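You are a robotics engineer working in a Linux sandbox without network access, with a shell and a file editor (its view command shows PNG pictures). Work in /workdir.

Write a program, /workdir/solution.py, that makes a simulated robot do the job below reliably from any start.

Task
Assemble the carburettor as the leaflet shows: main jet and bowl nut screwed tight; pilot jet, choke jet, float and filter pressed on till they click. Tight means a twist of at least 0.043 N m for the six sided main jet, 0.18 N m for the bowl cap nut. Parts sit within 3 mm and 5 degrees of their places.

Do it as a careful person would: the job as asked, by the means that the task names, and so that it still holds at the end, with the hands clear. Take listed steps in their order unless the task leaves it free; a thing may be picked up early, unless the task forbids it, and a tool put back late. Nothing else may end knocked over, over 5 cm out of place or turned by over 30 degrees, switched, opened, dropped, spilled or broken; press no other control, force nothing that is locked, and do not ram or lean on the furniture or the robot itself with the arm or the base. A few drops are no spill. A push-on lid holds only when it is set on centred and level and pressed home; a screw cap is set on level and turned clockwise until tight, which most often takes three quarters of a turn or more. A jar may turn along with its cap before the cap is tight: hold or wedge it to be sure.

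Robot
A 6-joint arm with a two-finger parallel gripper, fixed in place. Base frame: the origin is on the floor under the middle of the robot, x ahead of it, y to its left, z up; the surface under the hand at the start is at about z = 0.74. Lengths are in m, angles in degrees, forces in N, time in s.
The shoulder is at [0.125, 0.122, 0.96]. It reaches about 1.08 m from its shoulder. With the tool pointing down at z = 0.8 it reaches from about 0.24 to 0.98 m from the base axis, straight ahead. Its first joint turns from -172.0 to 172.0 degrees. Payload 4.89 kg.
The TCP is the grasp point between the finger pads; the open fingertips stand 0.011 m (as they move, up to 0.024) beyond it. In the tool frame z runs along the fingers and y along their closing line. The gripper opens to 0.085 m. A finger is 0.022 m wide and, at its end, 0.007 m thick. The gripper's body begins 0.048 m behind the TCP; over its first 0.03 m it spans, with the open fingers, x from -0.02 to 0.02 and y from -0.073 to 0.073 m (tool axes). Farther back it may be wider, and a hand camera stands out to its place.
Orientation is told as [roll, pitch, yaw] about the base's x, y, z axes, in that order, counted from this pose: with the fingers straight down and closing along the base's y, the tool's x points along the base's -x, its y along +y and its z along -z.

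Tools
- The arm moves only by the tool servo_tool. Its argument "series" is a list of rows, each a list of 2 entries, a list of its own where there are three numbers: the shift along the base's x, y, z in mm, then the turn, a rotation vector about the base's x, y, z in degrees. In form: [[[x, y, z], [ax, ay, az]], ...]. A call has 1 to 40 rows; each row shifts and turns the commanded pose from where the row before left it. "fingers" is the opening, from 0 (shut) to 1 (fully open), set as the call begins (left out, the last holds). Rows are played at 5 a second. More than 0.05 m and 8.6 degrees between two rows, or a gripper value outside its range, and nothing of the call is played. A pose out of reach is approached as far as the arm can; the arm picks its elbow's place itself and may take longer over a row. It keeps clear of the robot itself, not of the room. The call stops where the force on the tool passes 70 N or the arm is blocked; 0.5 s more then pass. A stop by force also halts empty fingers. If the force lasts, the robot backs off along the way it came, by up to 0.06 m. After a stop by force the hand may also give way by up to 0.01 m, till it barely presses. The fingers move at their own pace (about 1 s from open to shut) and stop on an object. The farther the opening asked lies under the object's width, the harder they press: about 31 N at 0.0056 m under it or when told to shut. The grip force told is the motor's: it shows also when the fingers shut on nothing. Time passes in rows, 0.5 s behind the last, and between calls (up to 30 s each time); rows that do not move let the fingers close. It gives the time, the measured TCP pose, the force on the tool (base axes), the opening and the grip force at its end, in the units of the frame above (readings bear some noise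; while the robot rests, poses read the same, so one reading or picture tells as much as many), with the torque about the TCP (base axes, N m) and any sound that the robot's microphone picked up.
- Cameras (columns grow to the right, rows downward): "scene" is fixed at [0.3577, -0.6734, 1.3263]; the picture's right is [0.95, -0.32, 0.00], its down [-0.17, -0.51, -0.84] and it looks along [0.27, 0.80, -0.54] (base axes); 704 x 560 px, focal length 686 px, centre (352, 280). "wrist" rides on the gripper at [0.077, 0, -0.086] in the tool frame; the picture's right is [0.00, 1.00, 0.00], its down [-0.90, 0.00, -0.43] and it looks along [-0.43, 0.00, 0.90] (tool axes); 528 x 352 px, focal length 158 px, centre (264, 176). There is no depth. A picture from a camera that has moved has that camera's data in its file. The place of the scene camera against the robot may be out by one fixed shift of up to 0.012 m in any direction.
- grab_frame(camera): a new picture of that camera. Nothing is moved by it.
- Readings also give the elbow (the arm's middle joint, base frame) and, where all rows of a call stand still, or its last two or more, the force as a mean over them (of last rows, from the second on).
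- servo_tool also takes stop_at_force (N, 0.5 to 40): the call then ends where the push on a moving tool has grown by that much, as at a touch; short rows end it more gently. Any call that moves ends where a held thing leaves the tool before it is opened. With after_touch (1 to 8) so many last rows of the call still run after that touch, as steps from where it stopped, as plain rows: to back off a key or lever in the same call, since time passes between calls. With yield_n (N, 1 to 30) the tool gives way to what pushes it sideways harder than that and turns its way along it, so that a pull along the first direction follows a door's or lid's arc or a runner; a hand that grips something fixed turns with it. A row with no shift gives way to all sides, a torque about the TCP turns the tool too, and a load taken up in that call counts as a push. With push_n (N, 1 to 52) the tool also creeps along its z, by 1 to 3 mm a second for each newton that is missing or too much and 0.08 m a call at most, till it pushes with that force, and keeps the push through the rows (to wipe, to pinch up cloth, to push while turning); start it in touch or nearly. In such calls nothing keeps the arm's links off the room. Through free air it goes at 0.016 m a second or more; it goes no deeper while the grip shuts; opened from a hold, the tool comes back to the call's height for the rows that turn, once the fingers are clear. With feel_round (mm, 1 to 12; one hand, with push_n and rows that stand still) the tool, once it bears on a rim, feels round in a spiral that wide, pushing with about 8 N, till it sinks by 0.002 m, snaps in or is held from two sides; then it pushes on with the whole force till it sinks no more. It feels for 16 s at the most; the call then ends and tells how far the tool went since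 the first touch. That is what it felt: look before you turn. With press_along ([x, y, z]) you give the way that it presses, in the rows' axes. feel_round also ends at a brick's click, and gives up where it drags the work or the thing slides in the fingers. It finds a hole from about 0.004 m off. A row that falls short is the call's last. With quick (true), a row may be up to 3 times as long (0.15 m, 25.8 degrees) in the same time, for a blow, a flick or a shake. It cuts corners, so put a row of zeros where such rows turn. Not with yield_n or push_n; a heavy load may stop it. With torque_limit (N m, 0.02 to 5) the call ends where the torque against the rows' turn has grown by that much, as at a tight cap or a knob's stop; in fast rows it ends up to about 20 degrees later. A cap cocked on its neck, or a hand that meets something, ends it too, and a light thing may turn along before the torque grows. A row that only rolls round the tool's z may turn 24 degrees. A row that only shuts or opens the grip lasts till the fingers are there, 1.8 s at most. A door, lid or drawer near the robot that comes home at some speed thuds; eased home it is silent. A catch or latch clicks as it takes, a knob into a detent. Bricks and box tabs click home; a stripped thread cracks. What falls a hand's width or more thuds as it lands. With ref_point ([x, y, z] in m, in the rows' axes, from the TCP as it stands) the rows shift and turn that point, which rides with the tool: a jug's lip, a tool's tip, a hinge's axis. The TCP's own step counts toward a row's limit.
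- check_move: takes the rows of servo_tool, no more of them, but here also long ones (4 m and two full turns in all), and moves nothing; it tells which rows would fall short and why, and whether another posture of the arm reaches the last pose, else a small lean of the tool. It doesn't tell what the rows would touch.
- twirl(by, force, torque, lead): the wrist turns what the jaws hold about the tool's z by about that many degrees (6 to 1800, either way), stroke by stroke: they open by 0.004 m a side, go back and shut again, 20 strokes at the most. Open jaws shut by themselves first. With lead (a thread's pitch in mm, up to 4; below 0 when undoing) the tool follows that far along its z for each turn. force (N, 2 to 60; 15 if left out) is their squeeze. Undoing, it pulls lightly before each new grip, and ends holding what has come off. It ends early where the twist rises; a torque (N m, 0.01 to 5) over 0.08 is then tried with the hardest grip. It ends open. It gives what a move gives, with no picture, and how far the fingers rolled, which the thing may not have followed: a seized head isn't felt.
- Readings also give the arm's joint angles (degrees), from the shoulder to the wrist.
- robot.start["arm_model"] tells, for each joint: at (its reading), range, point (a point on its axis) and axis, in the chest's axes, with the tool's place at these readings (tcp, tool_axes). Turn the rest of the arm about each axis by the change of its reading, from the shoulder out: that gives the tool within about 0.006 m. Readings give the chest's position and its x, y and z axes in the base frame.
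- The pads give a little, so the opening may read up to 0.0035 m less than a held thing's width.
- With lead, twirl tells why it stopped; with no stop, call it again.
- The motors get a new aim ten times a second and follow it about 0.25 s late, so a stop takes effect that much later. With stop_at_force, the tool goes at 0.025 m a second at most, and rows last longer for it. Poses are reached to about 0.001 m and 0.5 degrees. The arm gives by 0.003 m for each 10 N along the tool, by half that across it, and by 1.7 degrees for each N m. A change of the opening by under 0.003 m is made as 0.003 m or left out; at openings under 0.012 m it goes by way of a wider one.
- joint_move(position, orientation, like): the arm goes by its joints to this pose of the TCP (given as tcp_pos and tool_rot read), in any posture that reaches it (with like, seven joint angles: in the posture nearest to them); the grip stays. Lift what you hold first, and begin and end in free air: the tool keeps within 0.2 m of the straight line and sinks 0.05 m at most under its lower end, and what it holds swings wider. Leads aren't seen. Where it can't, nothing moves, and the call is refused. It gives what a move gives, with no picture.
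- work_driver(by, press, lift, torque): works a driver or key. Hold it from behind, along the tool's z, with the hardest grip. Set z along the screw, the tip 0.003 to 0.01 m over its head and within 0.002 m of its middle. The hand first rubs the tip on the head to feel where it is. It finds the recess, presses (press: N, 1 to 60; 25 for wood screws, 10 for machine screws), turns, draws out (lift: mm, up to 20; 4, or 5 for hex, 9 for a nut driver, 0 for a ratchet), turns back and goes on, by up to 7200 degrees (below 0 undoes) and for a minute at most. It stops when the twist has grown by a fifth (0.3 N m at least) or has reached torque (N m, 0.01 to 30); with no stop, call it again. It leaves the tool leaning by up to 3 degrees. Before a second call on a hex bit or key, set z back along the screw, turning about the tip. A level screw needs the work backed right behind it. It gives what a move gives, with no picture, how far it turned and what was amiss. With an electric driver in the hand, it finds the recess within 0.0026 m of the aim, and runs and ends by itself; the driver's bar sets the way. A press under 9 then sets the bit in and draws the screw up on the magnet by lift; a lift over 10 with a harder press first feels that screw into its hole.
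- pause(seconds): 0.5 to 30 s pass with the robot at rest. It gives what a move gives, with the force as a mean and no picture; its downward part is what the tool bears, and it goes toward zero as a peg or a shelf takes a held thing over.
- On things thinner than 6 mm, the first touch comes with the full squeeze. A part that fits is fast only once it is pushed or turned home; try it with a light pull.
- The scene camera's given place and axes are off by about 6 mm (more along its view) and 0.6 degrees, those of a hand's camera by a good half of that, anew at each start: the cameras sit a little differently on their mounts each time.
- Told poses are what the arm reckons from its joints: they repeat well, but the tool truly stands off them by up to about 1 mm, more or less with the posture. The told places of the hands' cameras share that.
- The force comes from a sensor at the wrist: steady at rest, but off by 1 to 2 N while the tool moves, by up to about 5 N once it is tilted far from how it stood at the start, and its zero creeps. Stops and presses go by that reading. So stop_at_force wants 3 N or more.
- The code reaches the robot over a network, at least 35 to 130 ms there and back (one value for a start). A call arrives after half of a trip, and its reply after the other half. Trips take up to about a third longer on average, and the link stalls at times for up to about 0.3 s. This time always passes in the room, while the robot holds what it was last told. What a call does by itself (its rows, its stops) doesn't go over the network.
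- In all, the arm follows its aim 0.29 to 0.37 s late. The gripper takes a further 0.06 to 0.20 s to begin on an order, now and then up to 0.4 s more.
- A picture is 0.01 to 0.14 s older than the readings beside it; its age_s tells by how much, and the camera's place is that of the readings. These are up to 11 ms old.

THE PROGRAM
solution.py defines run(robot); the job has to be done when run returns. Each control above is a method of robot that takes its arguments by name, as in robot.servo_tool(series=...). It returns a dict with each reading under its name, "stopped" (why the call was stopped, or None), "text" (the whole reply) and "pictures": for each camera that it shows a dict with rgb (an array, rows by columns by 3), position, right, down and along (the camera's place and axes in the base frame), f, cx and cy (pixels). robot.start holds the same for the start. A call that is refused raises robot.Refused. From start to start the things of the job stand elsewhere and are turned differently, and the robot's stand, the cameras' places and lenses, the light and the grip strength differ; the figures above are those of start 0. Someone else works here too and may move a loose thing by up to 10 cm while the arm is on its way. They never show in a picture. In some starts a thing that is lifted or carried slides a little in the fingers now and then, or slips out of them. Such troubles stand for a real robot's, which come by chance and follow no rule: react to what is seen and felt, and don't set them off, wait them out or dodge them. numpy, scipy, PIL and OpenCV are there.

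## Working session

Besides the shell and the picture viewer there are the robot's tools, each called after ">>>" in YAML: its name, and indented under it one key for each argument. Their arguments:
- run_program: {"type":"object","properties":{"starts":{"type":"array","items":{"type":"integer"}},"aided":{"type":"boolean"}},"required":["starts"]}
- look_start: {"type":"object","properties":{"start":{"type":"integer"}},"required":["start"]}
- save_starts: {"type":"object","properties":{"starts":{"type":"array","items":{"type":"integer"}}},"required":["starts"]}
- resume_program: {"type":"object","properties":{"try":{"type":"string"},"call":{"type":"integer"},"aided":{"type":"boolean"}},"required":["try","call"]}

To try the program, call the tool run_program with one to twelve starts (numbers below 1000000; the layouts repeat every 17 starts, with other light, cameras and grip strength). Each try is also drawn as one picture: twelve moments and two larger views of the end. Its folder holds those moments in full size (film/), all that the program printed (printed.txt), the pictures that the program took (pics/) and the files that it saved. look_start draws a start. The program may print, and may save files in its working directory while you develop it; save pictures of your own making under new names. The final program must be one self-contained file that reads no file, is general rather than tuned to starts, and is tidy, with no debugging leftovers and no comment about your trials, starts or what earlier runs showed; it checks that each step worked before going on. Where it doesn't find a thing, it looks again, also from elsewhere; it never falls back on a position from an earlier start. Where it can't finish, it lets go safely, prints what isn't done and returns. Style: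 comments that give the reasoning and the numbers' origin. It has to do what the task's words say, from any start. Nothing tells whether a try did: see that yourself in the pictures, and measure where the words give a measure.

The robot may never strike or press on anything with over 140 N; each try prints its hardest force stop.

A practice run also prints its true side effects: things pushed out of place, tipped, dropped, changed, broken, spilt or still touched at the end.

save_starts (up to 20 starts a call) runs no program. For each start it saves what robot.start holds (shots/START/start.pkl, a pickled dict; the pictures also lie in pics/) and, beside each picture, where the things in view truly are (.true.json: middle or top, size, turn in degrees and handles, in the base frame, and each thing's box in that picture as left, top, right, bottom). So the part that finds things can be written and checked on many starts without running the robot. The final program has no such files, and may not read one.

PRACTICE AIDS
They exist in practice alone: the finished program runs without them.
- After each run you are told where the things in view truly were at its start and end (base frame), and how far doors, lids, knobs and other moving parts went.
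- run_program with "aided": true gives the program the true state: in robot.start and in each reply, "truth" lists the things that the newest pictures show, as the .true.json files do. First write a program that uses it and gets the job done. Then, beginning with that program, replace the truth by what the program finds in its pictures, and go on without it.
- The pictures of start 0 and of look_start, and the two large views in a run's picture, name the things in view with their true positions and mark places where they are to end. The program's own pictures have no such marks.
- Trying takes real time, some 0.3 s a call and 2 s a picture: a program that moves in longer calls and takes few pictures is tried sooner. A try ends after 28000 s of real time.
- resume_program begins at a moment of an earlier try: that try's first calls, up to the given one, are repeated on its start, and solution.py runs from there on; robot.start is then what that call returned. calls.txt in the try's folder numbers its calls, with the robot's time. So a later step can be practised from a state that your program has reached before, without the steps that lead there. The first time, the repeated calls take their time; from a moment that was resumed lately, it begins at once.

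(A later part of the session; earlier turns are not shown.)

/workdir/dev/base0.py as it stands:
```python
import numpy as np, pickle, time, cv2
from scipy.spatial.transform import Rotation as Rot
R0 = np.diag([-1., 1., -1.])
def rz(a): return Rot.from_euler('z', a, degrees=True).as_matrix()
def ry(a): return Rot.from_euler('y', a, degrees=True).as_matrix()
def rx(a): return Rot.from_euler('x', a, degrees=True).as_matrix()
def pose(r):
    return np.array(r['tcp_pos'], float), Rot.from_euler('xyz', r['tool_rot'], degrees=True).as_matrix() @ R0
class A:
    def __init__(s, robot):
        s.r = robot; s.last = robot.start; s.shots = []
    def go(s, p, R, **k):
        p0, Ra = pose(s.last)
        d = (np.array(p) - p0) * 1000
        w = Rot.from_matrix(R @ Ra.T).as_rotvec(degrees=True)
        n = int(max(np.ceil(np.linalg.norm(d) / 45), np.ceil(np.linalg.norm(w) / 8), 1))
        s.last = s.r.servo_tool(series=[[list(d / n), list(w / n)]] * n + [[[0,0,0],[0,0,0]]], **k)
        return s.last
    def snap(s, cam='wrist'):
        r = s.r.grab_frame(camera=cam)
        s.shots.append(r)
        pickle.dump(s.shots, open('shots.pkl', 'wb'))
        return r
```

>>> run_program:
  starts: [0]
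  aided: true

```text
start 0: the program ran to its end; ended at 22 s after 21 calls; force stops 0; side effects: none; picture: runs/002_start0/film.png
truly, at the start (base frame, m): float needle middle [0.62, -0.171, 0.748], turned 69.0 degrees; emulsion tube middle [0.758, -0.099, 0.756], turned -44.0 degrees; bowl gasket middle [0.638, -0.254, 0.755], turned -113.0 degrees; drilled float bowl middle [0.547, -0.055, 0.756], turned 2.0 degrees; fibre washer middle [0.637, 0.098, 0.758], turned -92.0 degrees; pilot jet middle [0.654, -0.159, 0.744], turned -40.0 degrees; choke jet middle [0.608, -0.018, 0.745], turned -142.0 degrees; six sided main jet middle [0.716, 0.134, 0.744], turned -11.0 degrees; twin float middle [0.74, 0.241, 0.749], turned 53.0 degrees; bowl cap nut middle [0.725, -0.173, 0.751], turned -139.0 degrees; fuel filter middle [0.623, -0.069, 0.751], turned -137.0 degrees; ribbed board middle [0.638, -0.254, 0.747], turned -113.0 degrees; jet block middle [0.614, 0.144, 0.748], turned -92.0 degrees; peg block middle [0.74, -0.31, 0.748], turned -90.0 degrees
truly, at the end (base frame, m): float needle middle [0.62, -0.171, 0.748], turned 69.0 degrees; emulsion tube middle [0.758, -0.099, 0.756], turned -44.0 degrees; bowl gasket middle [0.638, -0.254, 0.755], turned -113.0 degrees; drilled float bowl middle [0.547, -0.055, 0.756], turned 2.0 degrees; fibre washer middle [0.637, 0.098, 0.758], turned -92.0 degrees; pilot jet middle [0.654, -0.159, 0.744], turned -40.0 degrees; choke jet middle [0.608, -0.018, 0.745], turned -142.0 degrees; six sided main jet middle [0.716, 0.134, 0.744], turned -11.0 degrees; twin float middle [0.74, 0.241, 0.749], turned 53.0 degrees; bowl cap nut middle [0.725, -0.173, 0.751], turned -139.0 degrees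; fuel filter middle [0.623, -0.069, 0.751], turned -137.0 degrees; carburettor leaflet middle [0.904, 0.051, 0.873], turned -91.0 degrees; ribbed board middle [0.638, -0.254, 0.747], turned -113.0 degrees; jet block middle [0.614, 0.144, 0.748], turned -92.0 degrees; peg block middle [0.74, -0.31, 0.748], turned -90.0 degrees; slotted block middle [0.68, -0.485, 0.748], turned -90.0 degrees
: [0.2409, -0.0501, 1.3411]
joints allow a turn about the tool's z of: [100.0, -240.0]
chest position: [0.0, 0.0001, 0.96]
chest axes: [[1.0, 0.0, 0.0], [0.0, 1.0, 0.0], [0.0, 0.0, 1.0]]
[{'name': 'float needle', 'centre': [0.62, -0.171, 0.748], 'size': [0.005, 0.005, 0.016], 'yaw': 69.0, 'tilt': 0, 'foot_top_z': [0.74, 0.756]}, {'name': 'emulsion tube', 'centre': [0.758, -0.099, 0.756], 'size': [0.011, 0.011, 0.032], 'yaw': -44.0, 'tilt': 0, 'foot_top_z': [0.74, 0.772]}, {'name': 'bowl gasket', 'centre': [0.638, -0.254, 0.755], 'size': [0.06, 0.068, 0.002], 'yaw': -113.0, 'tilt': 0, 'foot_top_z': [0.754, 0.755]}, {'name': 'drilled float bowl', 'centre': [0.547, -0.055, 0.756], 'size': [0.058, 0.066, 0.031], 'yaw': 2.0, 'tilt': 0, 'foot_top_z': [0.74, 0.771]}, {'name': 'fibre washer', 'centre': [0.637, 0.098, 0.758], 'size': [0.024, 0.024, 0.002], 'yaw': -92.0, 'tilt': 0, 'foot_top_z': [0.757, 0.759]}, {'name': 'pilot jet', 'centre': [0.654, -0.159, 0.744], 'size': [0.008, 0.008, 0.019], 'yaw': -40.0, 'tilt': 90, 'foot_top_z': [0.74, 0.748]}, {'name': 'choke jet', 'centre': [0.608, -0.018, 0.745], 'size': [0.01, 0.01, 0.019], 'yaw': -142.0, 'tilt': 90, 'foot_top_z': [0.74, 0.75]}, {'name': 'six sided main jet', 'centre': [0.716, 0.134, 0.744], 'size': [0.009, 0.01, 0.013], 'yaw': -11.0, 'tilt': 90, 'foot_top_z': [0.74, 0.749]}, {'name': 'twin float', 'centre': [0.74, 0.241, 0.749], 'size':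 [0.046, 0.04, 0.019], 'yaw': 53.0, 'tilt': 0, 'foot_top_z': [0.74, 0.759]}, {'name': 'bowl cap nut', 'centre': [0.725, -0.173, 0.751], 'size': [0.025, 0.022, 0.023], 'yaw': -139.0, 'tilt': 0, 'foot_top_z': [0.74, 0.763]}, {'name': 'fuel filter', 'centre': [0.623, -0.069, 0.751], 'size': [0.022, 0.022, 0.052], 'yaw': -137.0, 'tilt': 90, 'foot_top_z': [0.74, 0.762]}, {'name': 'carburettor leaflet', 'centre': [0.904, 0.051, 0.873], 'size': [0.42, 0.193, 0.265], 'yaw': -91.0, 'tilt': 0, 'foot_top_z': [0.74, 1.005]}, {'name': 'ribbed board', 'centre': [0.638, -0.254, 0.747], 'size': [0.09, 0.04, 0.014], 'yaw': -113.0, 'tilt': 0, 'foot_top_z': [0.74, 0.754]}, {'name': 'jet block', 'centre': [0.614, 0.144, 0.748], 'size': [0.14, 0.1, 0.017], 'yaw': -92.0, 'tilt': 0, 'foot_top_z': [0.74, 0.757]}, {'name': 'peg block', 'centre': [0.74, -0.31, 0.748], 'size': [0.05, 0.05, 0.017], 'yaw': -90.0, 'tilt': 0, 'foot_top_z': [0.74, 0.757]}, {'name': 'fifteen amp fuse', 'centre': [0.707, -0.44, 0.759], 'size': [0.005, 0.019, 0.019], 'yaw': -90.0, 'tilt': 0, 'foot_top_z': [0.749, 0.768]}]
```

```bash
cd /workdir; ls runs/002_start0 runs/002_start0/*/; cut -c1-600 runs/002_start0/printed.txt | head -60; cat runs/002_start0/calls.txt | cut -c1-200 | head -8
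```

```text
runs/002_start0:
calls.txt
film
film.png
pics
printed.txt
shots.pkl
solution.py

runs/002_start0/film/:
00_0s.png
01_0s.png
02_6s.png
03_6s.png
04_11s.png
05_11s.png
06_18s.png
07_18s.png
08_22s.png
09_22s.png
10_22s.png
11_22s.png

runs/002_start0/pics/:
000_scene.json
000_scene.png
000_wrist.json
000_wrist.png
002_wrist.json
002_wrist.png
004_wrist.json
004_wrist.png
006_wrist.json
006_wrist.png
009_wrist.json
009_wrist.png
011_wrist.json
011_wrist.png
013_wrist.json
013_wrist.png
016_wrist.json
016_wrist.png
018_wrist.json
018_wrist.png
021_wrist.json
021_wrist.png
023_wrist.json
023_wrist.png
024_scene.json
024_scene.png
dict_keys(['stopped', 'text', 'time', 'tcp_pos', 'tool_rot', 'contact_force', 'ft_torque', 'gripper_width', 'grasp_force', 'joint angles', 'elbow', 'chest position', 'chest axes', 'truth', 'pictures', 'arm_model'])
['Refused', '__class__', '__delattr__', '__dict__', '__dir__', '__doc__', '__eq__', '__firstlineno__', '__format__', '__ge__', '__getattr__', '__getattribute__', '__getstate__', '__gt__', '__hash__', '__init__', '__init_subclass__', '__le__', '__lt__', '__module__', '__ne__', '__new__', '__reduce__', '__reduce_ex__', '__repr__', '__setattr__', '__sizeof__', '__static_attributes__', '__str__', '__subclasshook__', '__weakref__', '_answer', '_n', 'start']
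time: 1.9
tcp_pos: [0.6906, -0.0198, 0.9497]
tool_rot: [-0.1, 0.0, 0.1]
contact_force: [-0.2, -0.9, -0.5]
ft_torque: [0.13, -0.03, -0.01]
gripper_width: 0.085
grasp_force: 0.0
joint angles: [-14.0, 22.1, 0.0, 92.4, 114.4, 90.1, -14.1]
elbow: [0.2171, -0.0319, 1.3539]
joints allow a turn about the tool's z of: [190.0, -160.0]
chest position: [0.0, 0.0001, 0.96]
chest axes: [[1.0, 0.0, 0.0], [0.0, 1.0, 0.0], [0.0, 0.0, 1.0]] dict_keys(['stopped', 'text', 'time', 'tcp_pos', 'tool_rot', 'contact_force', 'ft_torque', 'gripper_width', 'grasp_force', 'joint angles', 'elbow', "joints allow a turn about the tool's z of", 'chest position', 'chest axes', 'truth', 'pictures']) dict_keys([]) 0.937326192855835
taken dict_keys(['stopped', 'text', 'taken', 'truth', 'pictures']) 1.484245777130127
{'position': array([ 0.6137, -0.0196,  1.0357]), 'right': array([-0.001 ,  1.    , -0.0013]), 'down': array([0.9026, 0.0015, 0.4304]), 'along': array([ 4.304e-01, -7.000e-04, -9.026e-01]), 'f': 158.4, 'cx': 264.0, 'cy': 176.0, 'age_s': 0.031}
[0.72, -0.02, 0.9] time: 3.3
tcp_pos: [0.7196, -0.0204, 0.9003]
tool_rot: [0.0, 0.0, 0.1]
contact_force: [0.4, -0.5, -0.8]
ft_torque: [0.05, 0.05, 0.0]
gripper_width: 0.085
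grasp_force: 0.1
joint angles: [-13.5, 28.7, 0.0, 90.4, 119.1, 90.0, -13.5]
elbow: [0.2601, -0.0408, 1.3329]
joints allow a turn about the tool's z of: [180.0, -160.0]
chest position: [0.0, 0.0001, 0.96]
chest axes: [[1.0, 0.0, 0.0], [0.0, 1.0, 0.0], [0.0, 0.0, 1.0]]
[0.69, -0.02, 0.88] time: 4.5
tcp_pos: [0.6901, -0.0201, 0.8804]
tool_rot: [0.0, 0.0, -0.4]
contact_force: [-0.1, -0.4, -0.6]
ft_torque: [0.07, -0.01, -0.01]
gripper_width: 0.085
grasp_force: 0.0
joint angles: [-14.1, 26.6, 0.0, 97.2, 123.8, 90.0, -13.6]
elbow: [0.2459, -0.0389, 1.34]
joints allow a turn about the tool's z of: [190.0, -160.0]
chest position: [0.0, 0.0001, 0.96]
chest axes: [[1.0, 0.0, 0.0], [0.0, 1.0, 0.0], [0.0, 0.0, 1.0]]
[0.72, -0.02, 0.95] time: 6.4
tcp_pos: [0.7198, -0.0194, 0.9499]
tool_rot: [-0.1, -24.9, 0.0]
contact_force: [0.2, -0.2, -0.6]
ft_torque: [0.03, -0.02, 0.02]
gripper_width: 0.085
grasp_force: 0.0
joint angles: [-15.9, 18.7, 0.0, 108.0, 150.8, 83.5, -14.5]
elbow: [0.193, -0.03, 1.3631]
joints allow a turn about the tool's z of: [190.0, -160.0]
chest position: [0.0, 0.0001, 0.96]
chest axes: [[1.0, 0.0, 0.0], [0.0, 1.0, 0.0], [0.0, 0.0, 1.0]]
[0.78, -0.08, 0.96] time: 7.8
tcp_pos: [0.7803, -0.0808, 0.9592]
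tool_rot: [-0.1, -24.9, 0.0]
contact_force: [0.8, -0.1, -0.7]
ft_torque: [0.0, 0.06, 0.01]
gripper_width: 0.085
grasp_force: 0.1
joint angles: [-19.8, 25.5, 0.0, 96.0, 145.1, 81.9, -18.1]
1 1.9 s servo_tool
2 2.0 s grab_frame
3 3.3 s servo_tool
4 3.4 s grab_frame
5 4.5 s servo_tool
6 4.7 s grab_frame
7 6.4 s servo_tool
8 6.5 s grab_frame
```

View /workdir/runs/002_start0/film.png

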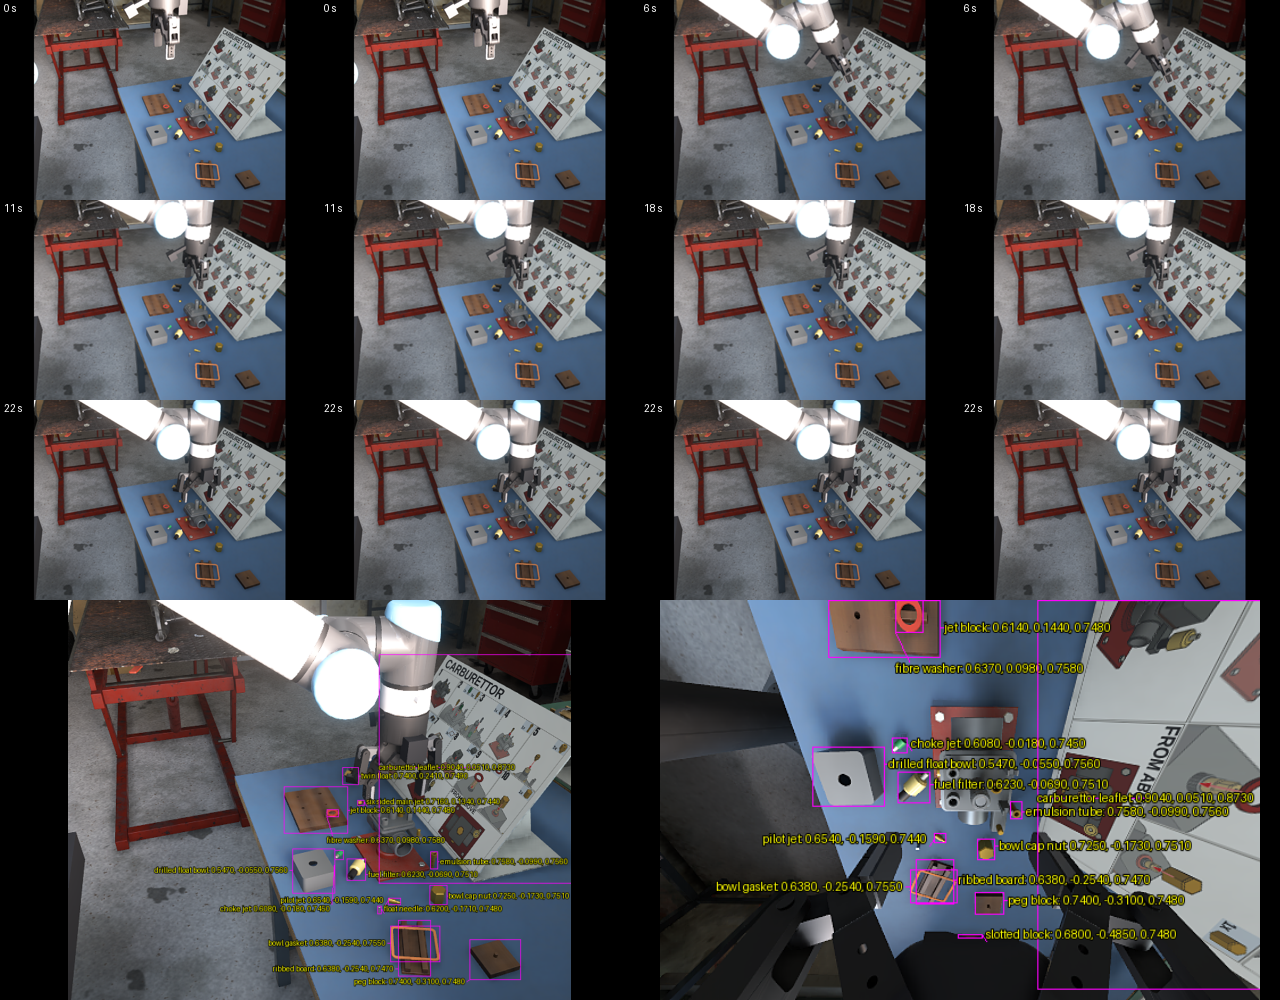

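```bash
cd /workdir; cat > dev/mont.py <<'E'
import sys, cv2, numpy as np
def mont(ims, cols, out):
    h=max(i.shape[0] for i in ims); w=max(i.shape[1] for i in ims)
    rows=(len(ims)+cols-1)//cols
    M=np.zeros((rows*h,cols*w,3),np.uint8)
    for k,i in enumerate(ims):
        M[k//cols*h:k//cols*h+i.shape[0],k%cols*w:k%cols*w+i.shape[1]]=i
    cv2.imwrite(out,M)
if __name__=='__main__':
    # out cols scale crop(x0,y0,x1,y1|-) files
    out,cols,sc,crop=sys.argv[1],int(sys.argv[2]),float(sys.argv[3]),sys.argv[4]
    ims=[]
    for f in sys.argv[5:]:
        i=cv2.imread(f)
        if crop!='-':
            x0,y0,x1,y1=map(int,crop.split(',')); i=i[y0:y1,x0:x1]
        i=cv2.resize(i,None,fx=sc,fy=sc,interpolation=cv2.INTER_CUBIC if sc>1 else cv2.INTER_AREA)
        cv2.putText(i,f.split('/')[-1][:-4],(2,12),0,0.45,(0,255,255),1)
        ims.append(i)
    mont(ims,cols,out)
E
python3 dev/mont.py v/a.png 3 1 - runs/002_start0/pics/0{02,04,06,09,11,13,16,18,23}_wrist.png; python3 dev/mont.py v/b.png 2 5 190,70,340,210 runs/002_start0/pics/0{04,06,18,23}_wrist.png
```

```text
(no output)
```

View /workdir/v/a.png

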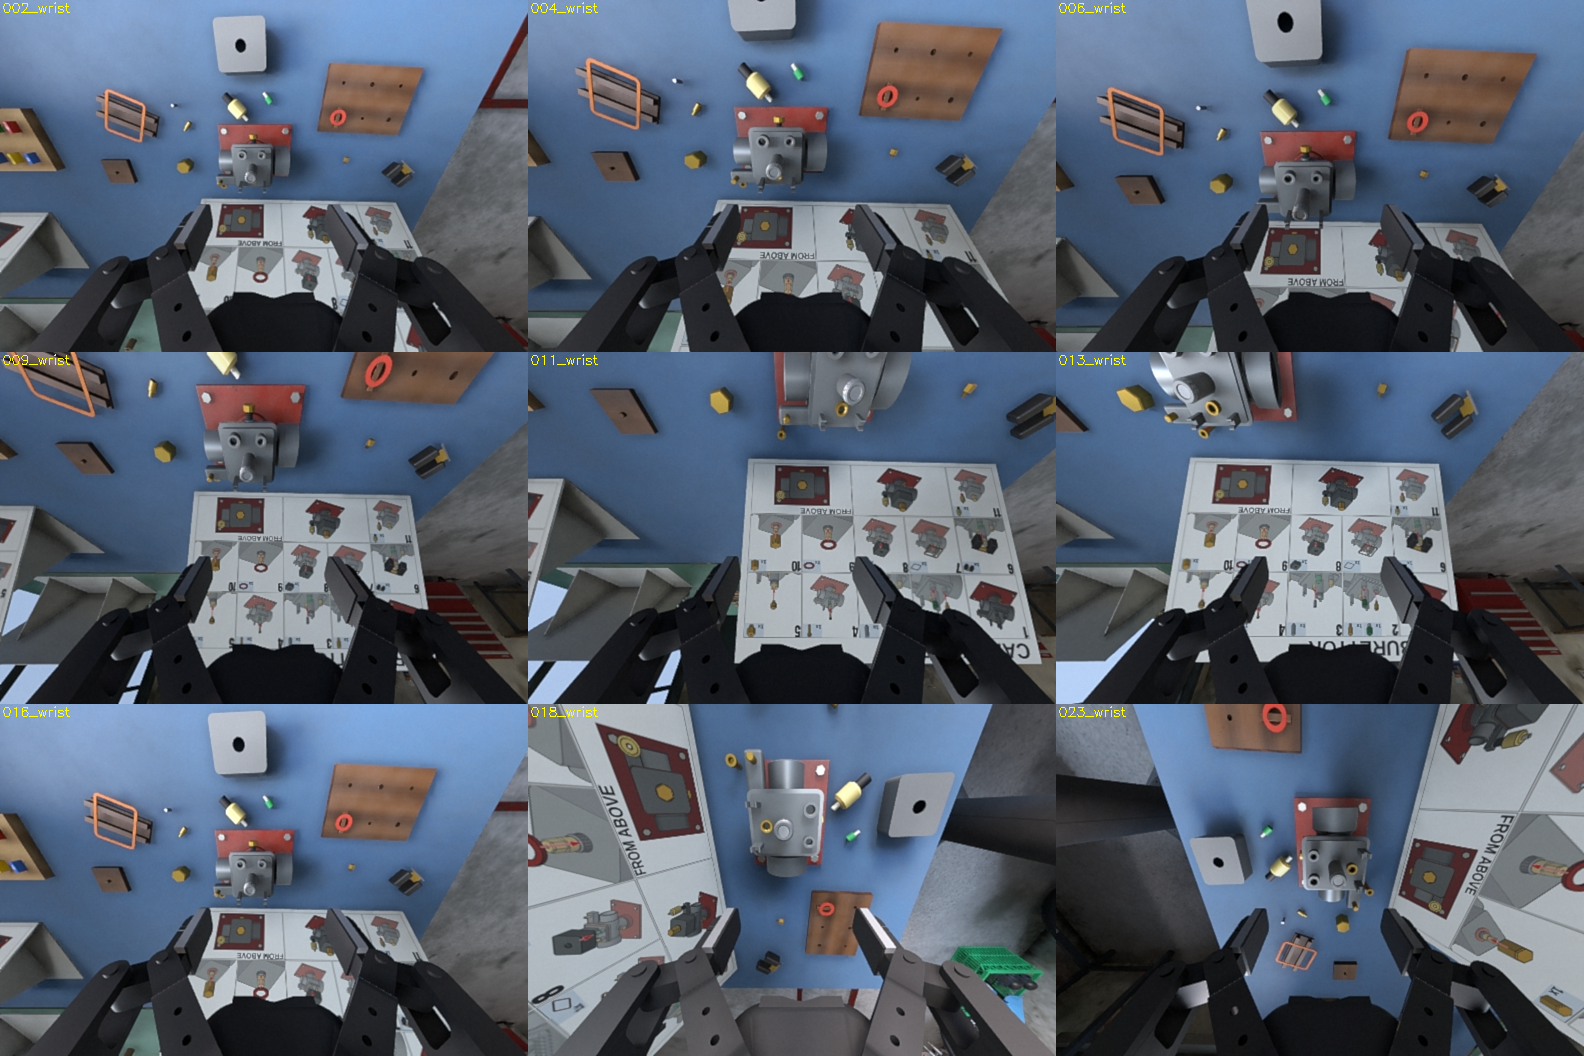

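View /workdir/v/b.png

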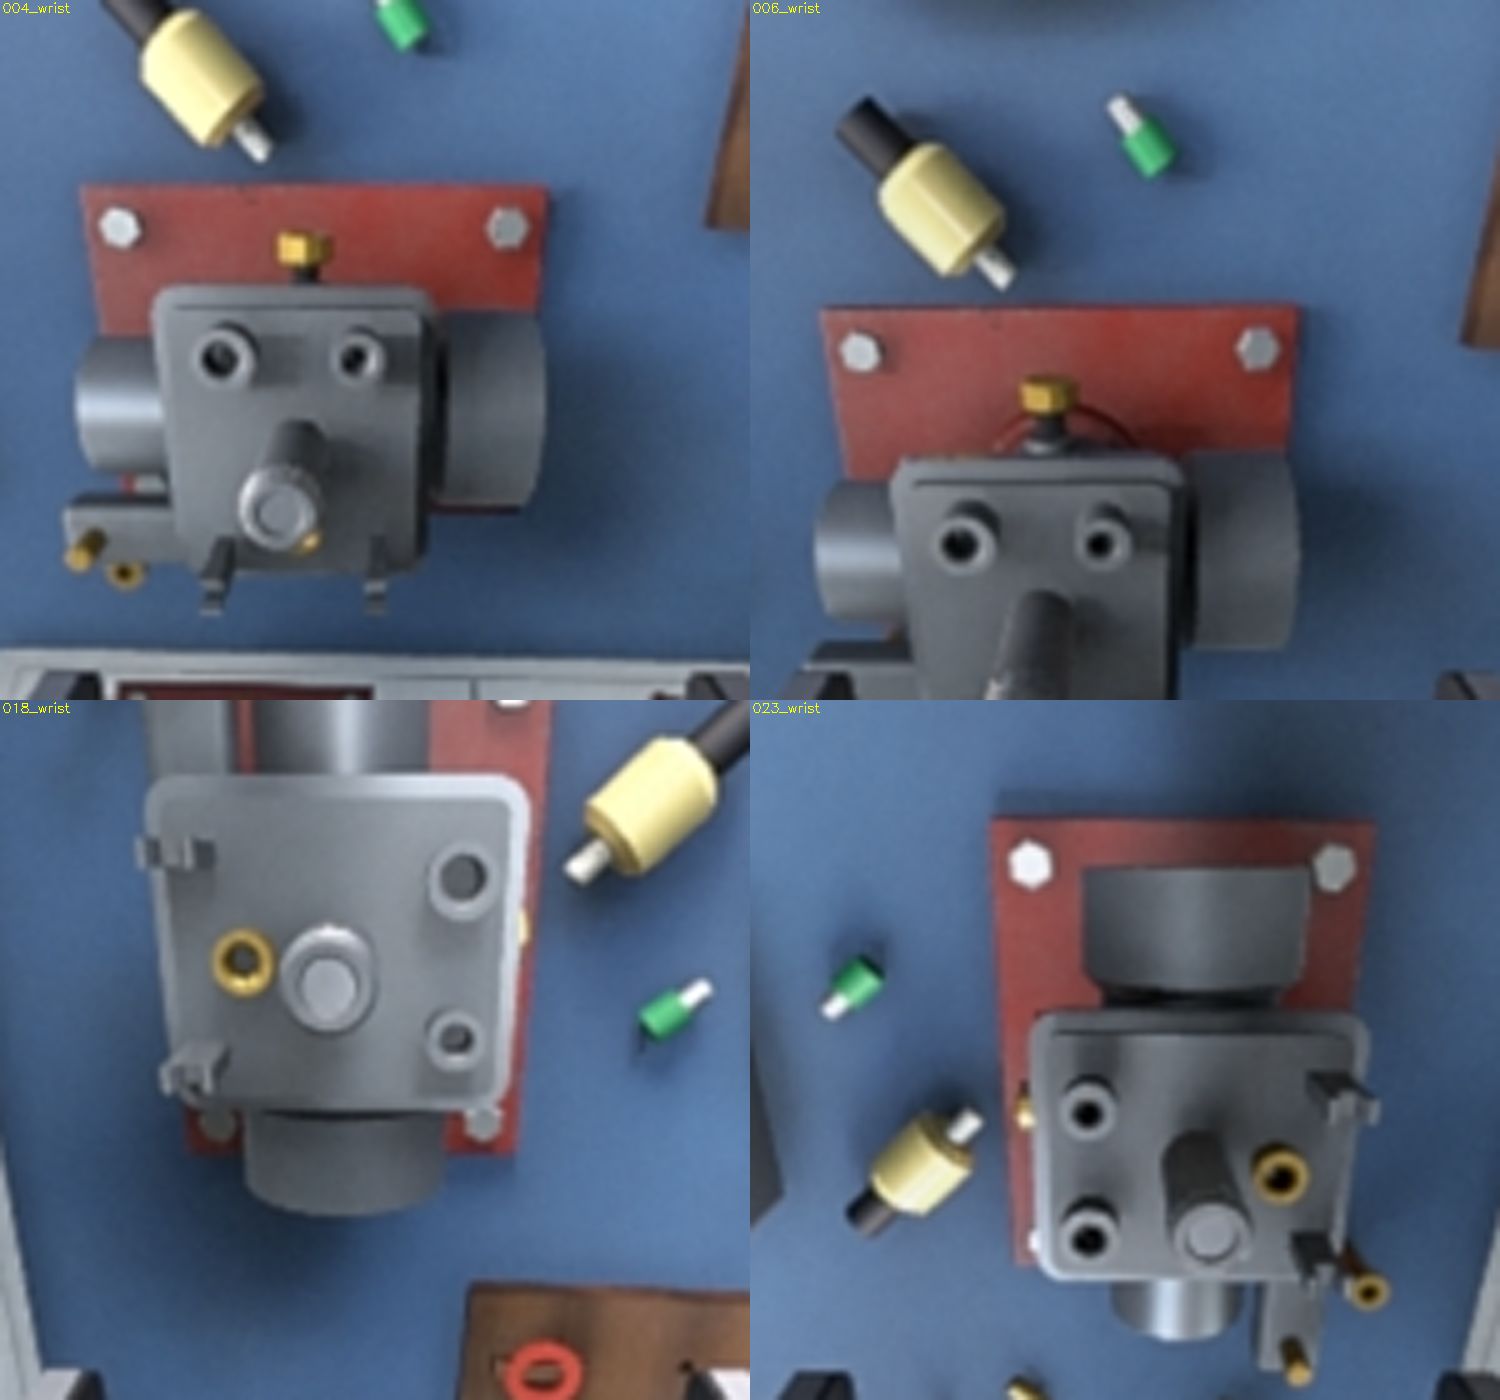

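```bash
cd /workdir; cat >> dev/base0.py <<'E'
CAM = np.array([0.077, 0, -0.086])
def campose(target, dist, az, elev, off=35.):
    """tool pose whose camera sees target at `off` deg above the picture centre, from azimuth az (direction of looking), elevation elev"""
    d = rz(az) @ np.array([np.cos(np.radians(elev)), 0, -np.sin(np.radians(elev))])
    c = np.array(target) - dist * d
    tilt = (90 - elev) + off - 25.5     # tool z from vertical, toward az
    R = rz(az) @ ry(-tilt) @ R0
    return c - R @ CAM, R
def hop(a, p, R, z=0.97):
    p0, Ra = pose(a.last)
    if p0[2] < z: a.go([p0[0], p0[1], z], Ra)
    a.go([p[0], p[1], max(z, p[2])], R)
    a.go(p, R, stop_at_force=10) if 0 else a.go(p, R)
    return a.last
E
cat dev/base0.py > solution.py; cat >> solution.py <<'E'
def run(robot):
    a = A(robot)
    def look(t, dist, az, elev, off=35, z=0.97):
        p, R = campose(t, dist, az, elev, off)
        r = hop(a, p, R, z); a.snap()
        print(len(a.shots)-1, t, az, elev, np.round(p,3), r['tcp_pos'], r['stopped'], r['joint angles'])
    # leaflet, plane through (0.81,y,0.74),(1.0,y,1.005)
    for s, ys in [(0.80,(0.17,0.05,-0.07)),(0.52,(0.17,0.05,-0.07)),(0.25,(0.17,0.05,-0.07))]:
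        for y in ys:
            t = np.array([0.81+0.19*s, y, 0.74+0.265*s])
            p, R = campose(t, 0.105 if s>0.3 else 0.13, 0, 42, 38)
            r = hop(a, p, R, 0.9); a.snap(); print(len(a.shots)-1, np.round(p,3), r['tcp_pos'], r['stopped'], r['joint angles'])
    a.go([0.7,0,1.05], R0)
    # body
    for az, el, d in [(90,85,0.075),(-90,85,0.075),(0,80,0.075),(90,45,0.085),(-90,45,0.085),(0,50,0.08),(45,50,0.085),(-45,50,0.085)]:
        look([0.695,-0.02,0.835], d, az, el, 35, 1.0)
E
```

```text
(no output)
```

>>> run_program:
  starts: [0]

```text
start 0: the program ran to its end; ended at 82 s after 59 calls; force stops 9, the hardest at 111 N; side effects: none; picture: runs/003_start0/film.png
truly, at the start (base frame, m): float needle middle [0.62, -0.171, 0.748], turned 69.0 degrees; emulsion tube middle [0.758, -0.099, 0.756], turned -44.0 degrees; bowl gasket middle [0.638, -0.254, 0.755], turned -113.0 degrees; drilled float bowl middle [0.547, -0.055, 0.756], turned 2.0 degrees; fibre washer middle [0.637, 0.098, 0.758], turned -92.0 degrees; pilot jet middle [0.654, -0.159, 0.744], turned -40.0 degrees; choke jet middle [0.608, -0.018, 0.745], turned -142.0 degrees; six sided main jet middle [0.716, 0.134, 0.744], turned -11.0 degrees; twin float middle [0.74, 0.241, 0.749], turned 53.0 degrees; bowl cap nut middle [0.725, -0.173, 0.751], turned -139.0 degrees; fuel filter middle [0.623, -0.069, 0.751], turned -137.0 degrees; ribbed board middle [0.638, -0.254, 0.747], turned -113.0 degrees; jet block middle [0.614, 0.144, 0.748], turned -92.0 degrees; peg block middle [0.74, -0.31, 0.748], turned -90.0 degrees
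truly, at the end (base frame, m): float needle middle [0.62, -0.171, 0.748], turned 69.0 degrees; emulsion tube middle [0.751, -0.079, 0.756], turned -79.0 degrees; bowl gasket middle [0.638, -0.254, 0.755], turned -113.0 degrees; drilled float bowl middle [0.547, -0.055, 0.756], turned 2.0 degrees; fibre washer middle [0.637, 0.098, 0.758], turned -92.0 degrees; pilot jet middle [0.654, -0.159, 0.744], turned -40.0 degrees; choke jet middle [0.608, -0.018, 0.745], turned -142.0 degrees; six sided main jet middle [0.716, 0.134, 0.744], turned -11.0 degrees; twin float middle [0.729, 0.266, 0.749], turned 52.0 degrees; bowl cap nut middle [0.725, -0.173, 0.751], turned -139.0 degrees; fuel filter middle [0.623, -0.069, 0.751], turned -137.0 degrees; carburettor leaflet middle [0.822, 0.084, 0.815], turned -59.0 degrees; ribbed board middle [0.638, -0.254, 0.747], turned -113.0 degrees; jet block middle [0.614, 0.144, 0.748], turned -92.0 degrees; peg block middle [0.739, -0.314, 0.748], turned -94.0 degrees; fifteen amp fuse middle [0.707, -0.44, 0.759], turned -90.0 degrees
, 0.0, 68.2, 175.1, 76.1, -7.6]
3 [0.944 0.17  0.973] [0.9437, 0.165, 1.0008] stopped in row 2: the force on the tool passed its limit at 82 N (the readings are from after the stop); the commanded pose is now the measured one [2.5, 46.0, 0.0, 78.0, 183.6, 92.0, 1.1]
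4 [0.944 0.05  0.973] [0.9425, 0.0578, 1.0009] stopped in row 2: the force on the tool passed its limit at 108 N (the readings are from after the stop); the commanded pose is now the measured one [-6.2, 43.9, 0.0, 82.1, 185.9, 85.4, -2.9]
5 [ 0.944 -0.07   0.973] [0.9426, -0.0594, 1.0011] stopped in row 2: the force on the tool passed its limit at 110 N (the readings are from after the stop); the commanded pose is now the measured one [-16.2, 43.8, 0.0, 82.4, 185.4, 76.5, -8.1]
6 [0.874 0.17  0.918] [0.9177, 0.0601, 1.0072] stopped in row 4: the force on the tool passed its limit at 104 N (the readings are from after the stop); the commanded pose is now the measured one [-7.8, 41.6, 0.0, 88.0, 192.4, 80.3, -7.5]
7 [0.874 0.05  0.918] [0.9052, 0.0559, 1.0146] stopped in row 3: the force on the tool passed its limit at 94 N (the readings are from after the stop); the commanded pose is now the measured one [-8.0, 40.5, 0.0, 90.8, 196.4, 80.7, -7.1]
8 [ 0.874 -0.07   0.918] [0.8985, 0.0056, 1.0202] stopped in row 3: the force on the tool passed its limit at 101 N (the readings are from after the stop); the commanded pose is now the measured one [-11.9, 39.3, 0.0, 92.5, 197.4, 79.3, -6.5]
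9 [0.695, -0.02, 0.835] 90 85 [0.695 0.07  0.846] [0.6953, 0.0691, 0.8454] None [-11.4, 30.2, 0.0, 98.0, 125.1, 75.8, -101.6]
10 [0.695, -0.02, 0.835] -90 85 [ 0.695 -0.11   0.846] [0.6946, -0.1085, 0.845] None [-16.3, 31.4, 0.0, 98.4, 133.9, 104.2, 73.0]
11 [0.695, -0.02, 0.835] 0 80 [ 0.783 -0.02   0.853] [0.7832, -0.0194, 0.8542] None [-13.7, 34.6, 0.0, 96.9, 150.4, 85.7, -12.9]
12 [0.695, -0.02, 0.835] 90 45 [0.695 0.035 0.908] [0.6948, 0.0347, 0.9077] None [-26.1, 32.8, 0.0, 90.7, 91.7, 43.3, -130.1]
13 [0.695, -0.02, 0.835] -90 45 [ 0.695 -0.075  0.908] [0.6961, -0.0074, 0.9966] None [-13.3, 60.2, 0.0, 22.8, 28.9, 88.7, -175.2]
14 [0.695, -0.02, 0.835] 0 50 [ 0.759 -0.02   0.899] [0.7592, -0.0201, 0.8991] None [-17.3, 32.7, 0.0, 116.4, 197.3, 77.0, -11.6]
15 [0.695, -0.02, 0.835] 45 50 [0.738 0.023 0.903] [0.7382, 0.0229, 0.9027] None [-24.9, 29.1, 0.0, 112.6, 163.3, 44.5, -60.9]
16 [0.695, -0.02, 0.835] -45 50 [ 0.738 -0.063  0.903] [0.7371, -0.0632, 0.9015] None [-7.1, 33.8, 0.0, 111.2, 187.4, 117.7, 27.0]
```

```bash
cd /workdir
ls runs/003_start0/pics/*wrist.png | tail -9; python3 dev/mont.py v/b.png 3 2.6 150,0,380,200 $(ls runs/003_start0/pics/*wrist.png | tail -8)
```

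```text
runs/003_start0/pics/031_wrist.png
runs/003_start0/pics/037_wrist.png
runs/003_start0/pics/042_wrist.png
runs/003_start0/pics/047_wrist.png
runs/003_start0/pics/052_wrist.png
runs/003_start0/pics/057_wrist.png
runs/003_start0/pics/062_wrist.png
runs/003_start0/pics/067_wrist.png
runs/003_start0/pics/072_wrist.png
```

View /workdir/v/b.png

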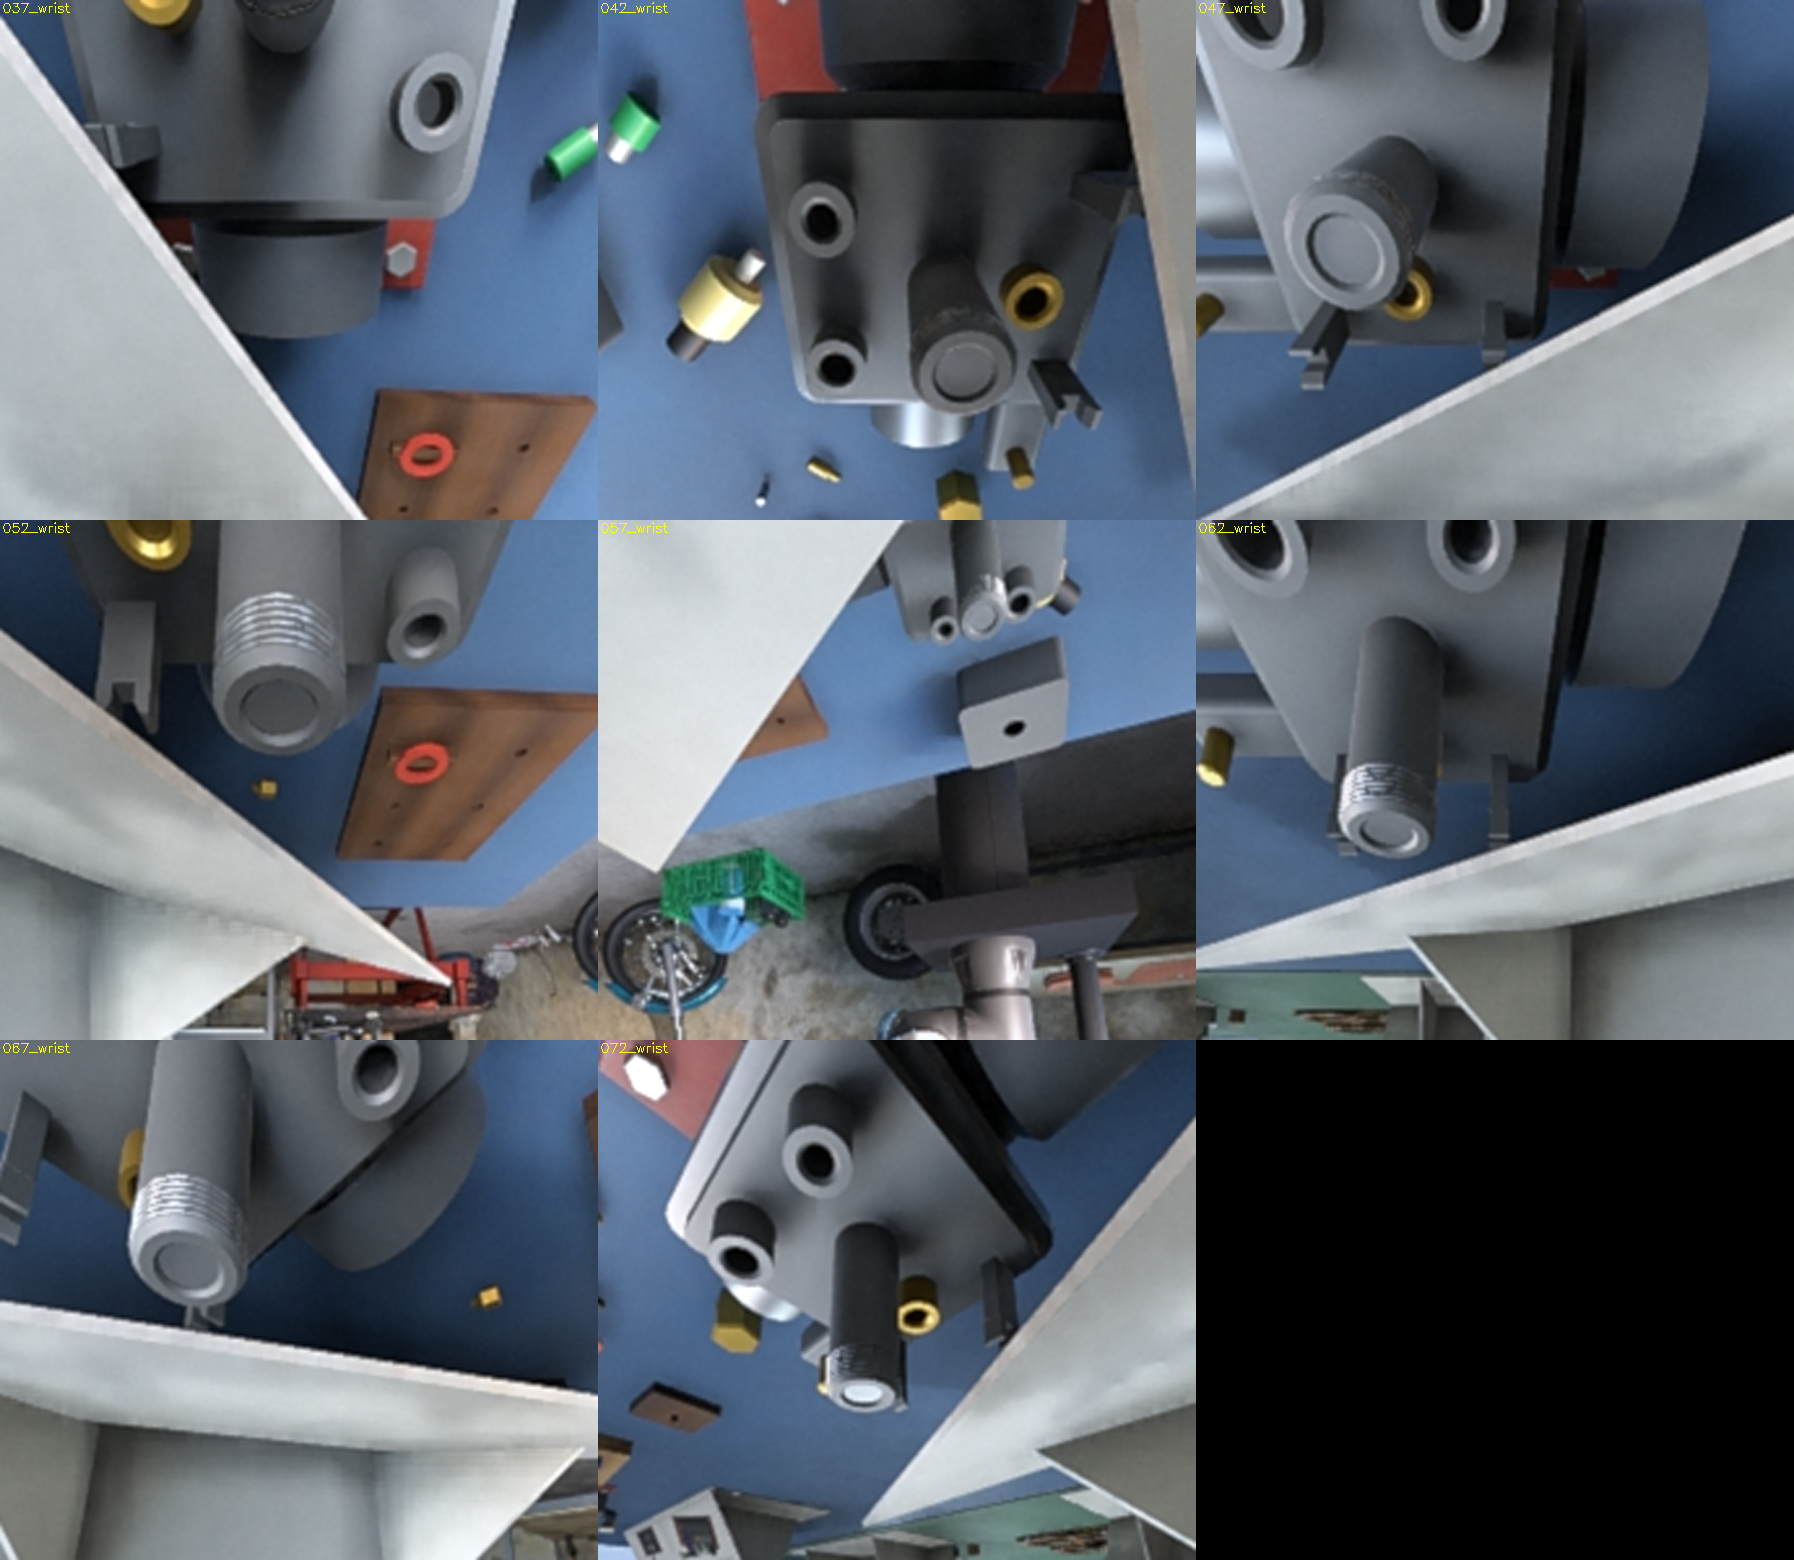

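```bash
cd /workdir; cat >> dev/base0.py <<'E'
def handpts(w=0.085):
    P=[]
    def box(x0,x1,y0,y1,z0,z1):
        for x in np.linspace(x0,x1,3):
            for y in np.linspace(y0,y1,3):
                for z in np.linspace(z0,z1,3): P.append([x,y,z])
    box(-11,11,42,52,-25,12); box(-11,11,-52,-42,-25,12); box(-20,20,-73,73,-80,-25); box(-40,40,-40,40,-200,-65); box(50,100,-22,22,-125,-75); box(-62,-38,-20,20,-150,-90); box(-60,60,-60,60,-300,-190)
    return np.array(P)/1000
HP=handpts()
def clear(p,R,body=(0.695,-0.02)):
    Q=HP@R.T+p
    c=Q[:,2].min()-0.775
    n=np.array([-np.sin(np.radians(55)),0,np.cos(np.radians(55))])
    m=(Q[:,1]>-0.18)&(Q[:,1]<0.28)|(Q[:,1]<-0.33)
    if m.any(): c=min(c,((Q[m]-[0.80,0,0.74])@n).min())
    d=np.maximum(np.abs(Q-[body[0],body[1],0.74])-[0.045,0.06,0.125],0)
    return min(c,np.linalg.norm(d,axis=1).min())
E
cat dev/base0.py > solution.py; cat >> solution.py <<'E'
def run(robot):
    a = A(robot)
    sc = robot.start['pictures']['scene']
    c, ri, dn, al = [np.array(sc[k]) for k in ('position','right','down','along')]
    p = c + 0.42*al + 0.11*dn
    R = np.column_stack([-ri, np.cross(dn, -ri), dn])
    for Rk, f in [(R,1),(R@rz(90),1),(R@rz(90),0.5),(R@rz(90),0.0),(R,0.0)]:
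        r = a.go(p, Rk, fingers=f); robot.pause(seconds=1); a.snap('scene'); a.snap(); print(r['tcp_pos'], r['tool_rot'], r['gripper_width'], r['stopped'])
    a.go([0.55,-0.2,1.05], R0, fingers=1)
    def look(t, dist, az, elev, off=30, z=0.98):
        for k in range(12):
            p, R = campose(t, dist, az, elev, off)
            if clear(p,R) > 0.004: break
            dist += 0.005
        else:
            print('skip', t, az, elev); return
        r = hop(a, p, R, z); a.snap()
        print(len(a.shots)-1, t, az, elev, round(dist,3), r['tcp_pos'], r['stopped'])
    for az, el in [(0,80),(90,80),(45,50),(0,45),(-45,50),(-90,80),(90,55),(-90,55)]:
        look([0.695,-0.02,0.835], 0.10, az, el, 22, 0.98)
    for t, azs in [([0.62,-0.171,0.748],(0,-70)), ([0.654,-0.159,0.744],(30,)), ([0.725,-0.173,0.751],(0,-60)), ([0.758,-0.099,0.756],(40,)), ([0.638,-0.254,0.755],(0,-80)),
                   ([0.74,-0.31,0.748],(0,)), ([0.547,-0.055,0.756],(0,)), ([0.615,-0.045,0.75],(-50,50)), ([0.637,0.098,0.758],(0,70)),([0.614,0.16,0.75],(0,)),
                   ([0.716,0.134,0.744],(60,0)), ([0.74,0.241,0.749],(90,45,0,-30))]:
        for az in azs:
            look(t, 0.06, az, 48, 30, 0.95)
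E
```

```text
(no output)
```

>>> run_program:
  starts: [0]

```text
start 0: the program ran to its end; ended at 157 s after 108 calls; force stops 0; side effects: none; picture: runs/004_start0/film.png
truly, at the start (base frame, m): float needle middle [0.62, -0.171, 0.748], turned 69.0 degrees; emulsion tube middle [0.758, -0.099, 0.756], turned -44.0 degrees; bowl gasket middle [0.638, -0.254, 0.755], turned -113.0 degrees; drilled float bowl middle [0.547, -0.055, 0.756], turned 2.0 degrees; fibre washer middle [0.637, 0.098, 0.758], turned -92.0 degrees; pilot jet middle [0.654, -0.159, 0.744], turned -40.0 degrees; choke jet middle [0.608, -0.018, 0.745], turned -142.0 degrees; six sided main jet middle [0.716, 0.134, 0.744], turned -11.0 degrees; twin float middle [0.74, 0.241, 0.749], turned 53.0 degrees; bowl cap nut middle [0.725, -0.173, 0.751], turned -139.0 degrees; fuel filter middle [0.623, -0.069, 0.751], turned -137.0 degrees; ribbed board middle [0.638, -0.254, 0.747], turned -113.0 degrees; jet block middle [0.614, 0.144, 0.748], turned -92.0 degrees; peg block middle [0.74, -0.31, 0.748], turned -90.0 degrees
truly, at the end (base frame, m): float needle middle [0.62, -0.171, 0.748], turned 69.0 degrees; emulsion tube middle [0.758, -0.099, 0.756], turned -44.0 degrees; bowl gasket middle [0.638, -0.254, 0.755], turned -113.0 degrees; drilled float bowl middle [0.547, -0.055, 0.756], turned 2.0 degrees; fibre washer middle [0.637, 0.098, 0.758], turned -92.0 degrees; pilot jet middle [0.654, -0.159, 0.744], turned -40.0 degrees; choke jet middle [0.608, -0.018, 0.745], turned -142.0 degrees; six sided main jet middle [0.716, 0.134, 0.744], turned -11.0 degrees; twin float middle [0.74, 0.241, 0.749], turned 53.0 degrees; bowl cap nut middle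 [0.725, -0.173, 0.751], turned -139.0 degrees; fuel filter middle [0.623, -0.069, 0.751], turned -137.0 degrees; carburettor leaflet middle [0.904, 0.051, 0.873], turned -91.0 degrees; jet block middle [0.614, 0.144, 0.748], turned -92.0 degrees
[0.4528, -0.3942, 1.008] [-32.3, -0.2, -18.9] 0.085 None
[0.4533, -0.3942, 1.008] [-0.4, -32.3, -108.4] 0.085 None
[0.4532, -0.3942, 1.008] [0.1, -32.4, -109.1] 0.0429 None
[0.4522, -0.3937, 1.007] [0.0, -32.8, -108.7] 0.0 None
[0.4539, -0.3941, 1.0092] [-32.4, -0.3, -18.7] 0.0 None
10 [0.695, -0.02, 0.835] 0 80 0.1 [0.7647, -0.0205, 0.8576] None
11 [0.695, -0.02, 0.835] 90 80 0.13 [0.6951, 0.0437, 0.886] None
12 [0.695, -0.02, 0.835] 45 50 0.1 [0.7296, 0.0143, 0.8885] None
13 [0.695, -0.02, 0.835] 0 45 0.1 [0.7387, -0.0199, 0.8919] None
14 [0.695, -0.02, 0.835] -45 50 0.1 [0.7297, -0.055, 0.8881] None
15 [0.695, -0.02, 0.835] -90 80 0.13 [0.6951, -0.0839, 0.8862] None
16 [0.695, -0.02, 0.835] 90 55 0.105 [0.6952, 0.0308, 0.8874] None
17 [0.695, -0.02, 0.835] -90 55 0.105 [0.695, -0.07, 0.8876] None
18 [0.62, -0.171, 0.748] 0 48 0.075 [0.6855, -0.1709, 0.8004] None
19 [0.62, -0.171, 0.748] -70 48 0.075 [0.6416, -0.2323, 0.8002] None
skip [0.654, -0.159, 0.744] 30 48
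20 [0.725, -0.173, 0.751] 0 48 0.075 [0.7903, -0.1728, 0.8026] None
skip [0.725, -0.173, 0.751] -60 48
skip [0.758, -0.099, 0.756] 40 48
21 [0.638, -0.254, 0.755] 0 48 0.065 [0.7097, -0.2538, 0.7997] None
22 [0.638, -0.254, 0.755] -80 48 0.065 [0.6507, -0.3245, 0.7998] None
23 [0.74, -0.31, 0.748] 0 48 0.075 [0.8056, -0.3097, 0.8002] None
24 [0.547, -0.055, 0.756] 0 48 0.065 [0.6187, -0.0552, 0.8004] None
skip [0.615, -0.045, 0.75] -50 48
skip [0.615, -0.045, 0.75] 50 48
skip [0.637, 0.098, 0.758] 0 48
25 [0.637, 0.098, 0.758] 70 48 0.075 [0.6596, 0.159, 0.8097] None
26 [0.614, 0.16, 0.75] 0 48 0.075 [0.6784, 0.1603, 0.8017] None
skip [0.716, 0.134, 0.744] 60 48
27 [0.716, 0.134, 0.744] 0 48 0.08 [0.7785, 0.1341, 0.8002] None
28 [0.74, 0.241, 0.749] 90 48 0.075 [0.7401, 0.3061, 0.8015] None
29 [0.74, 0.241, 0.749] 45 48 0.075 [0.7865, 0.2873, 0.8008] None
30 [0.74, 0.241, 0.749] 0 48 0.075 [0.8058, 0.2415, 0.8002] None
31 [0.74, 0.241, 0.749] -30 48 0.075 [0.7964, 0.2083, 0.801] None
```

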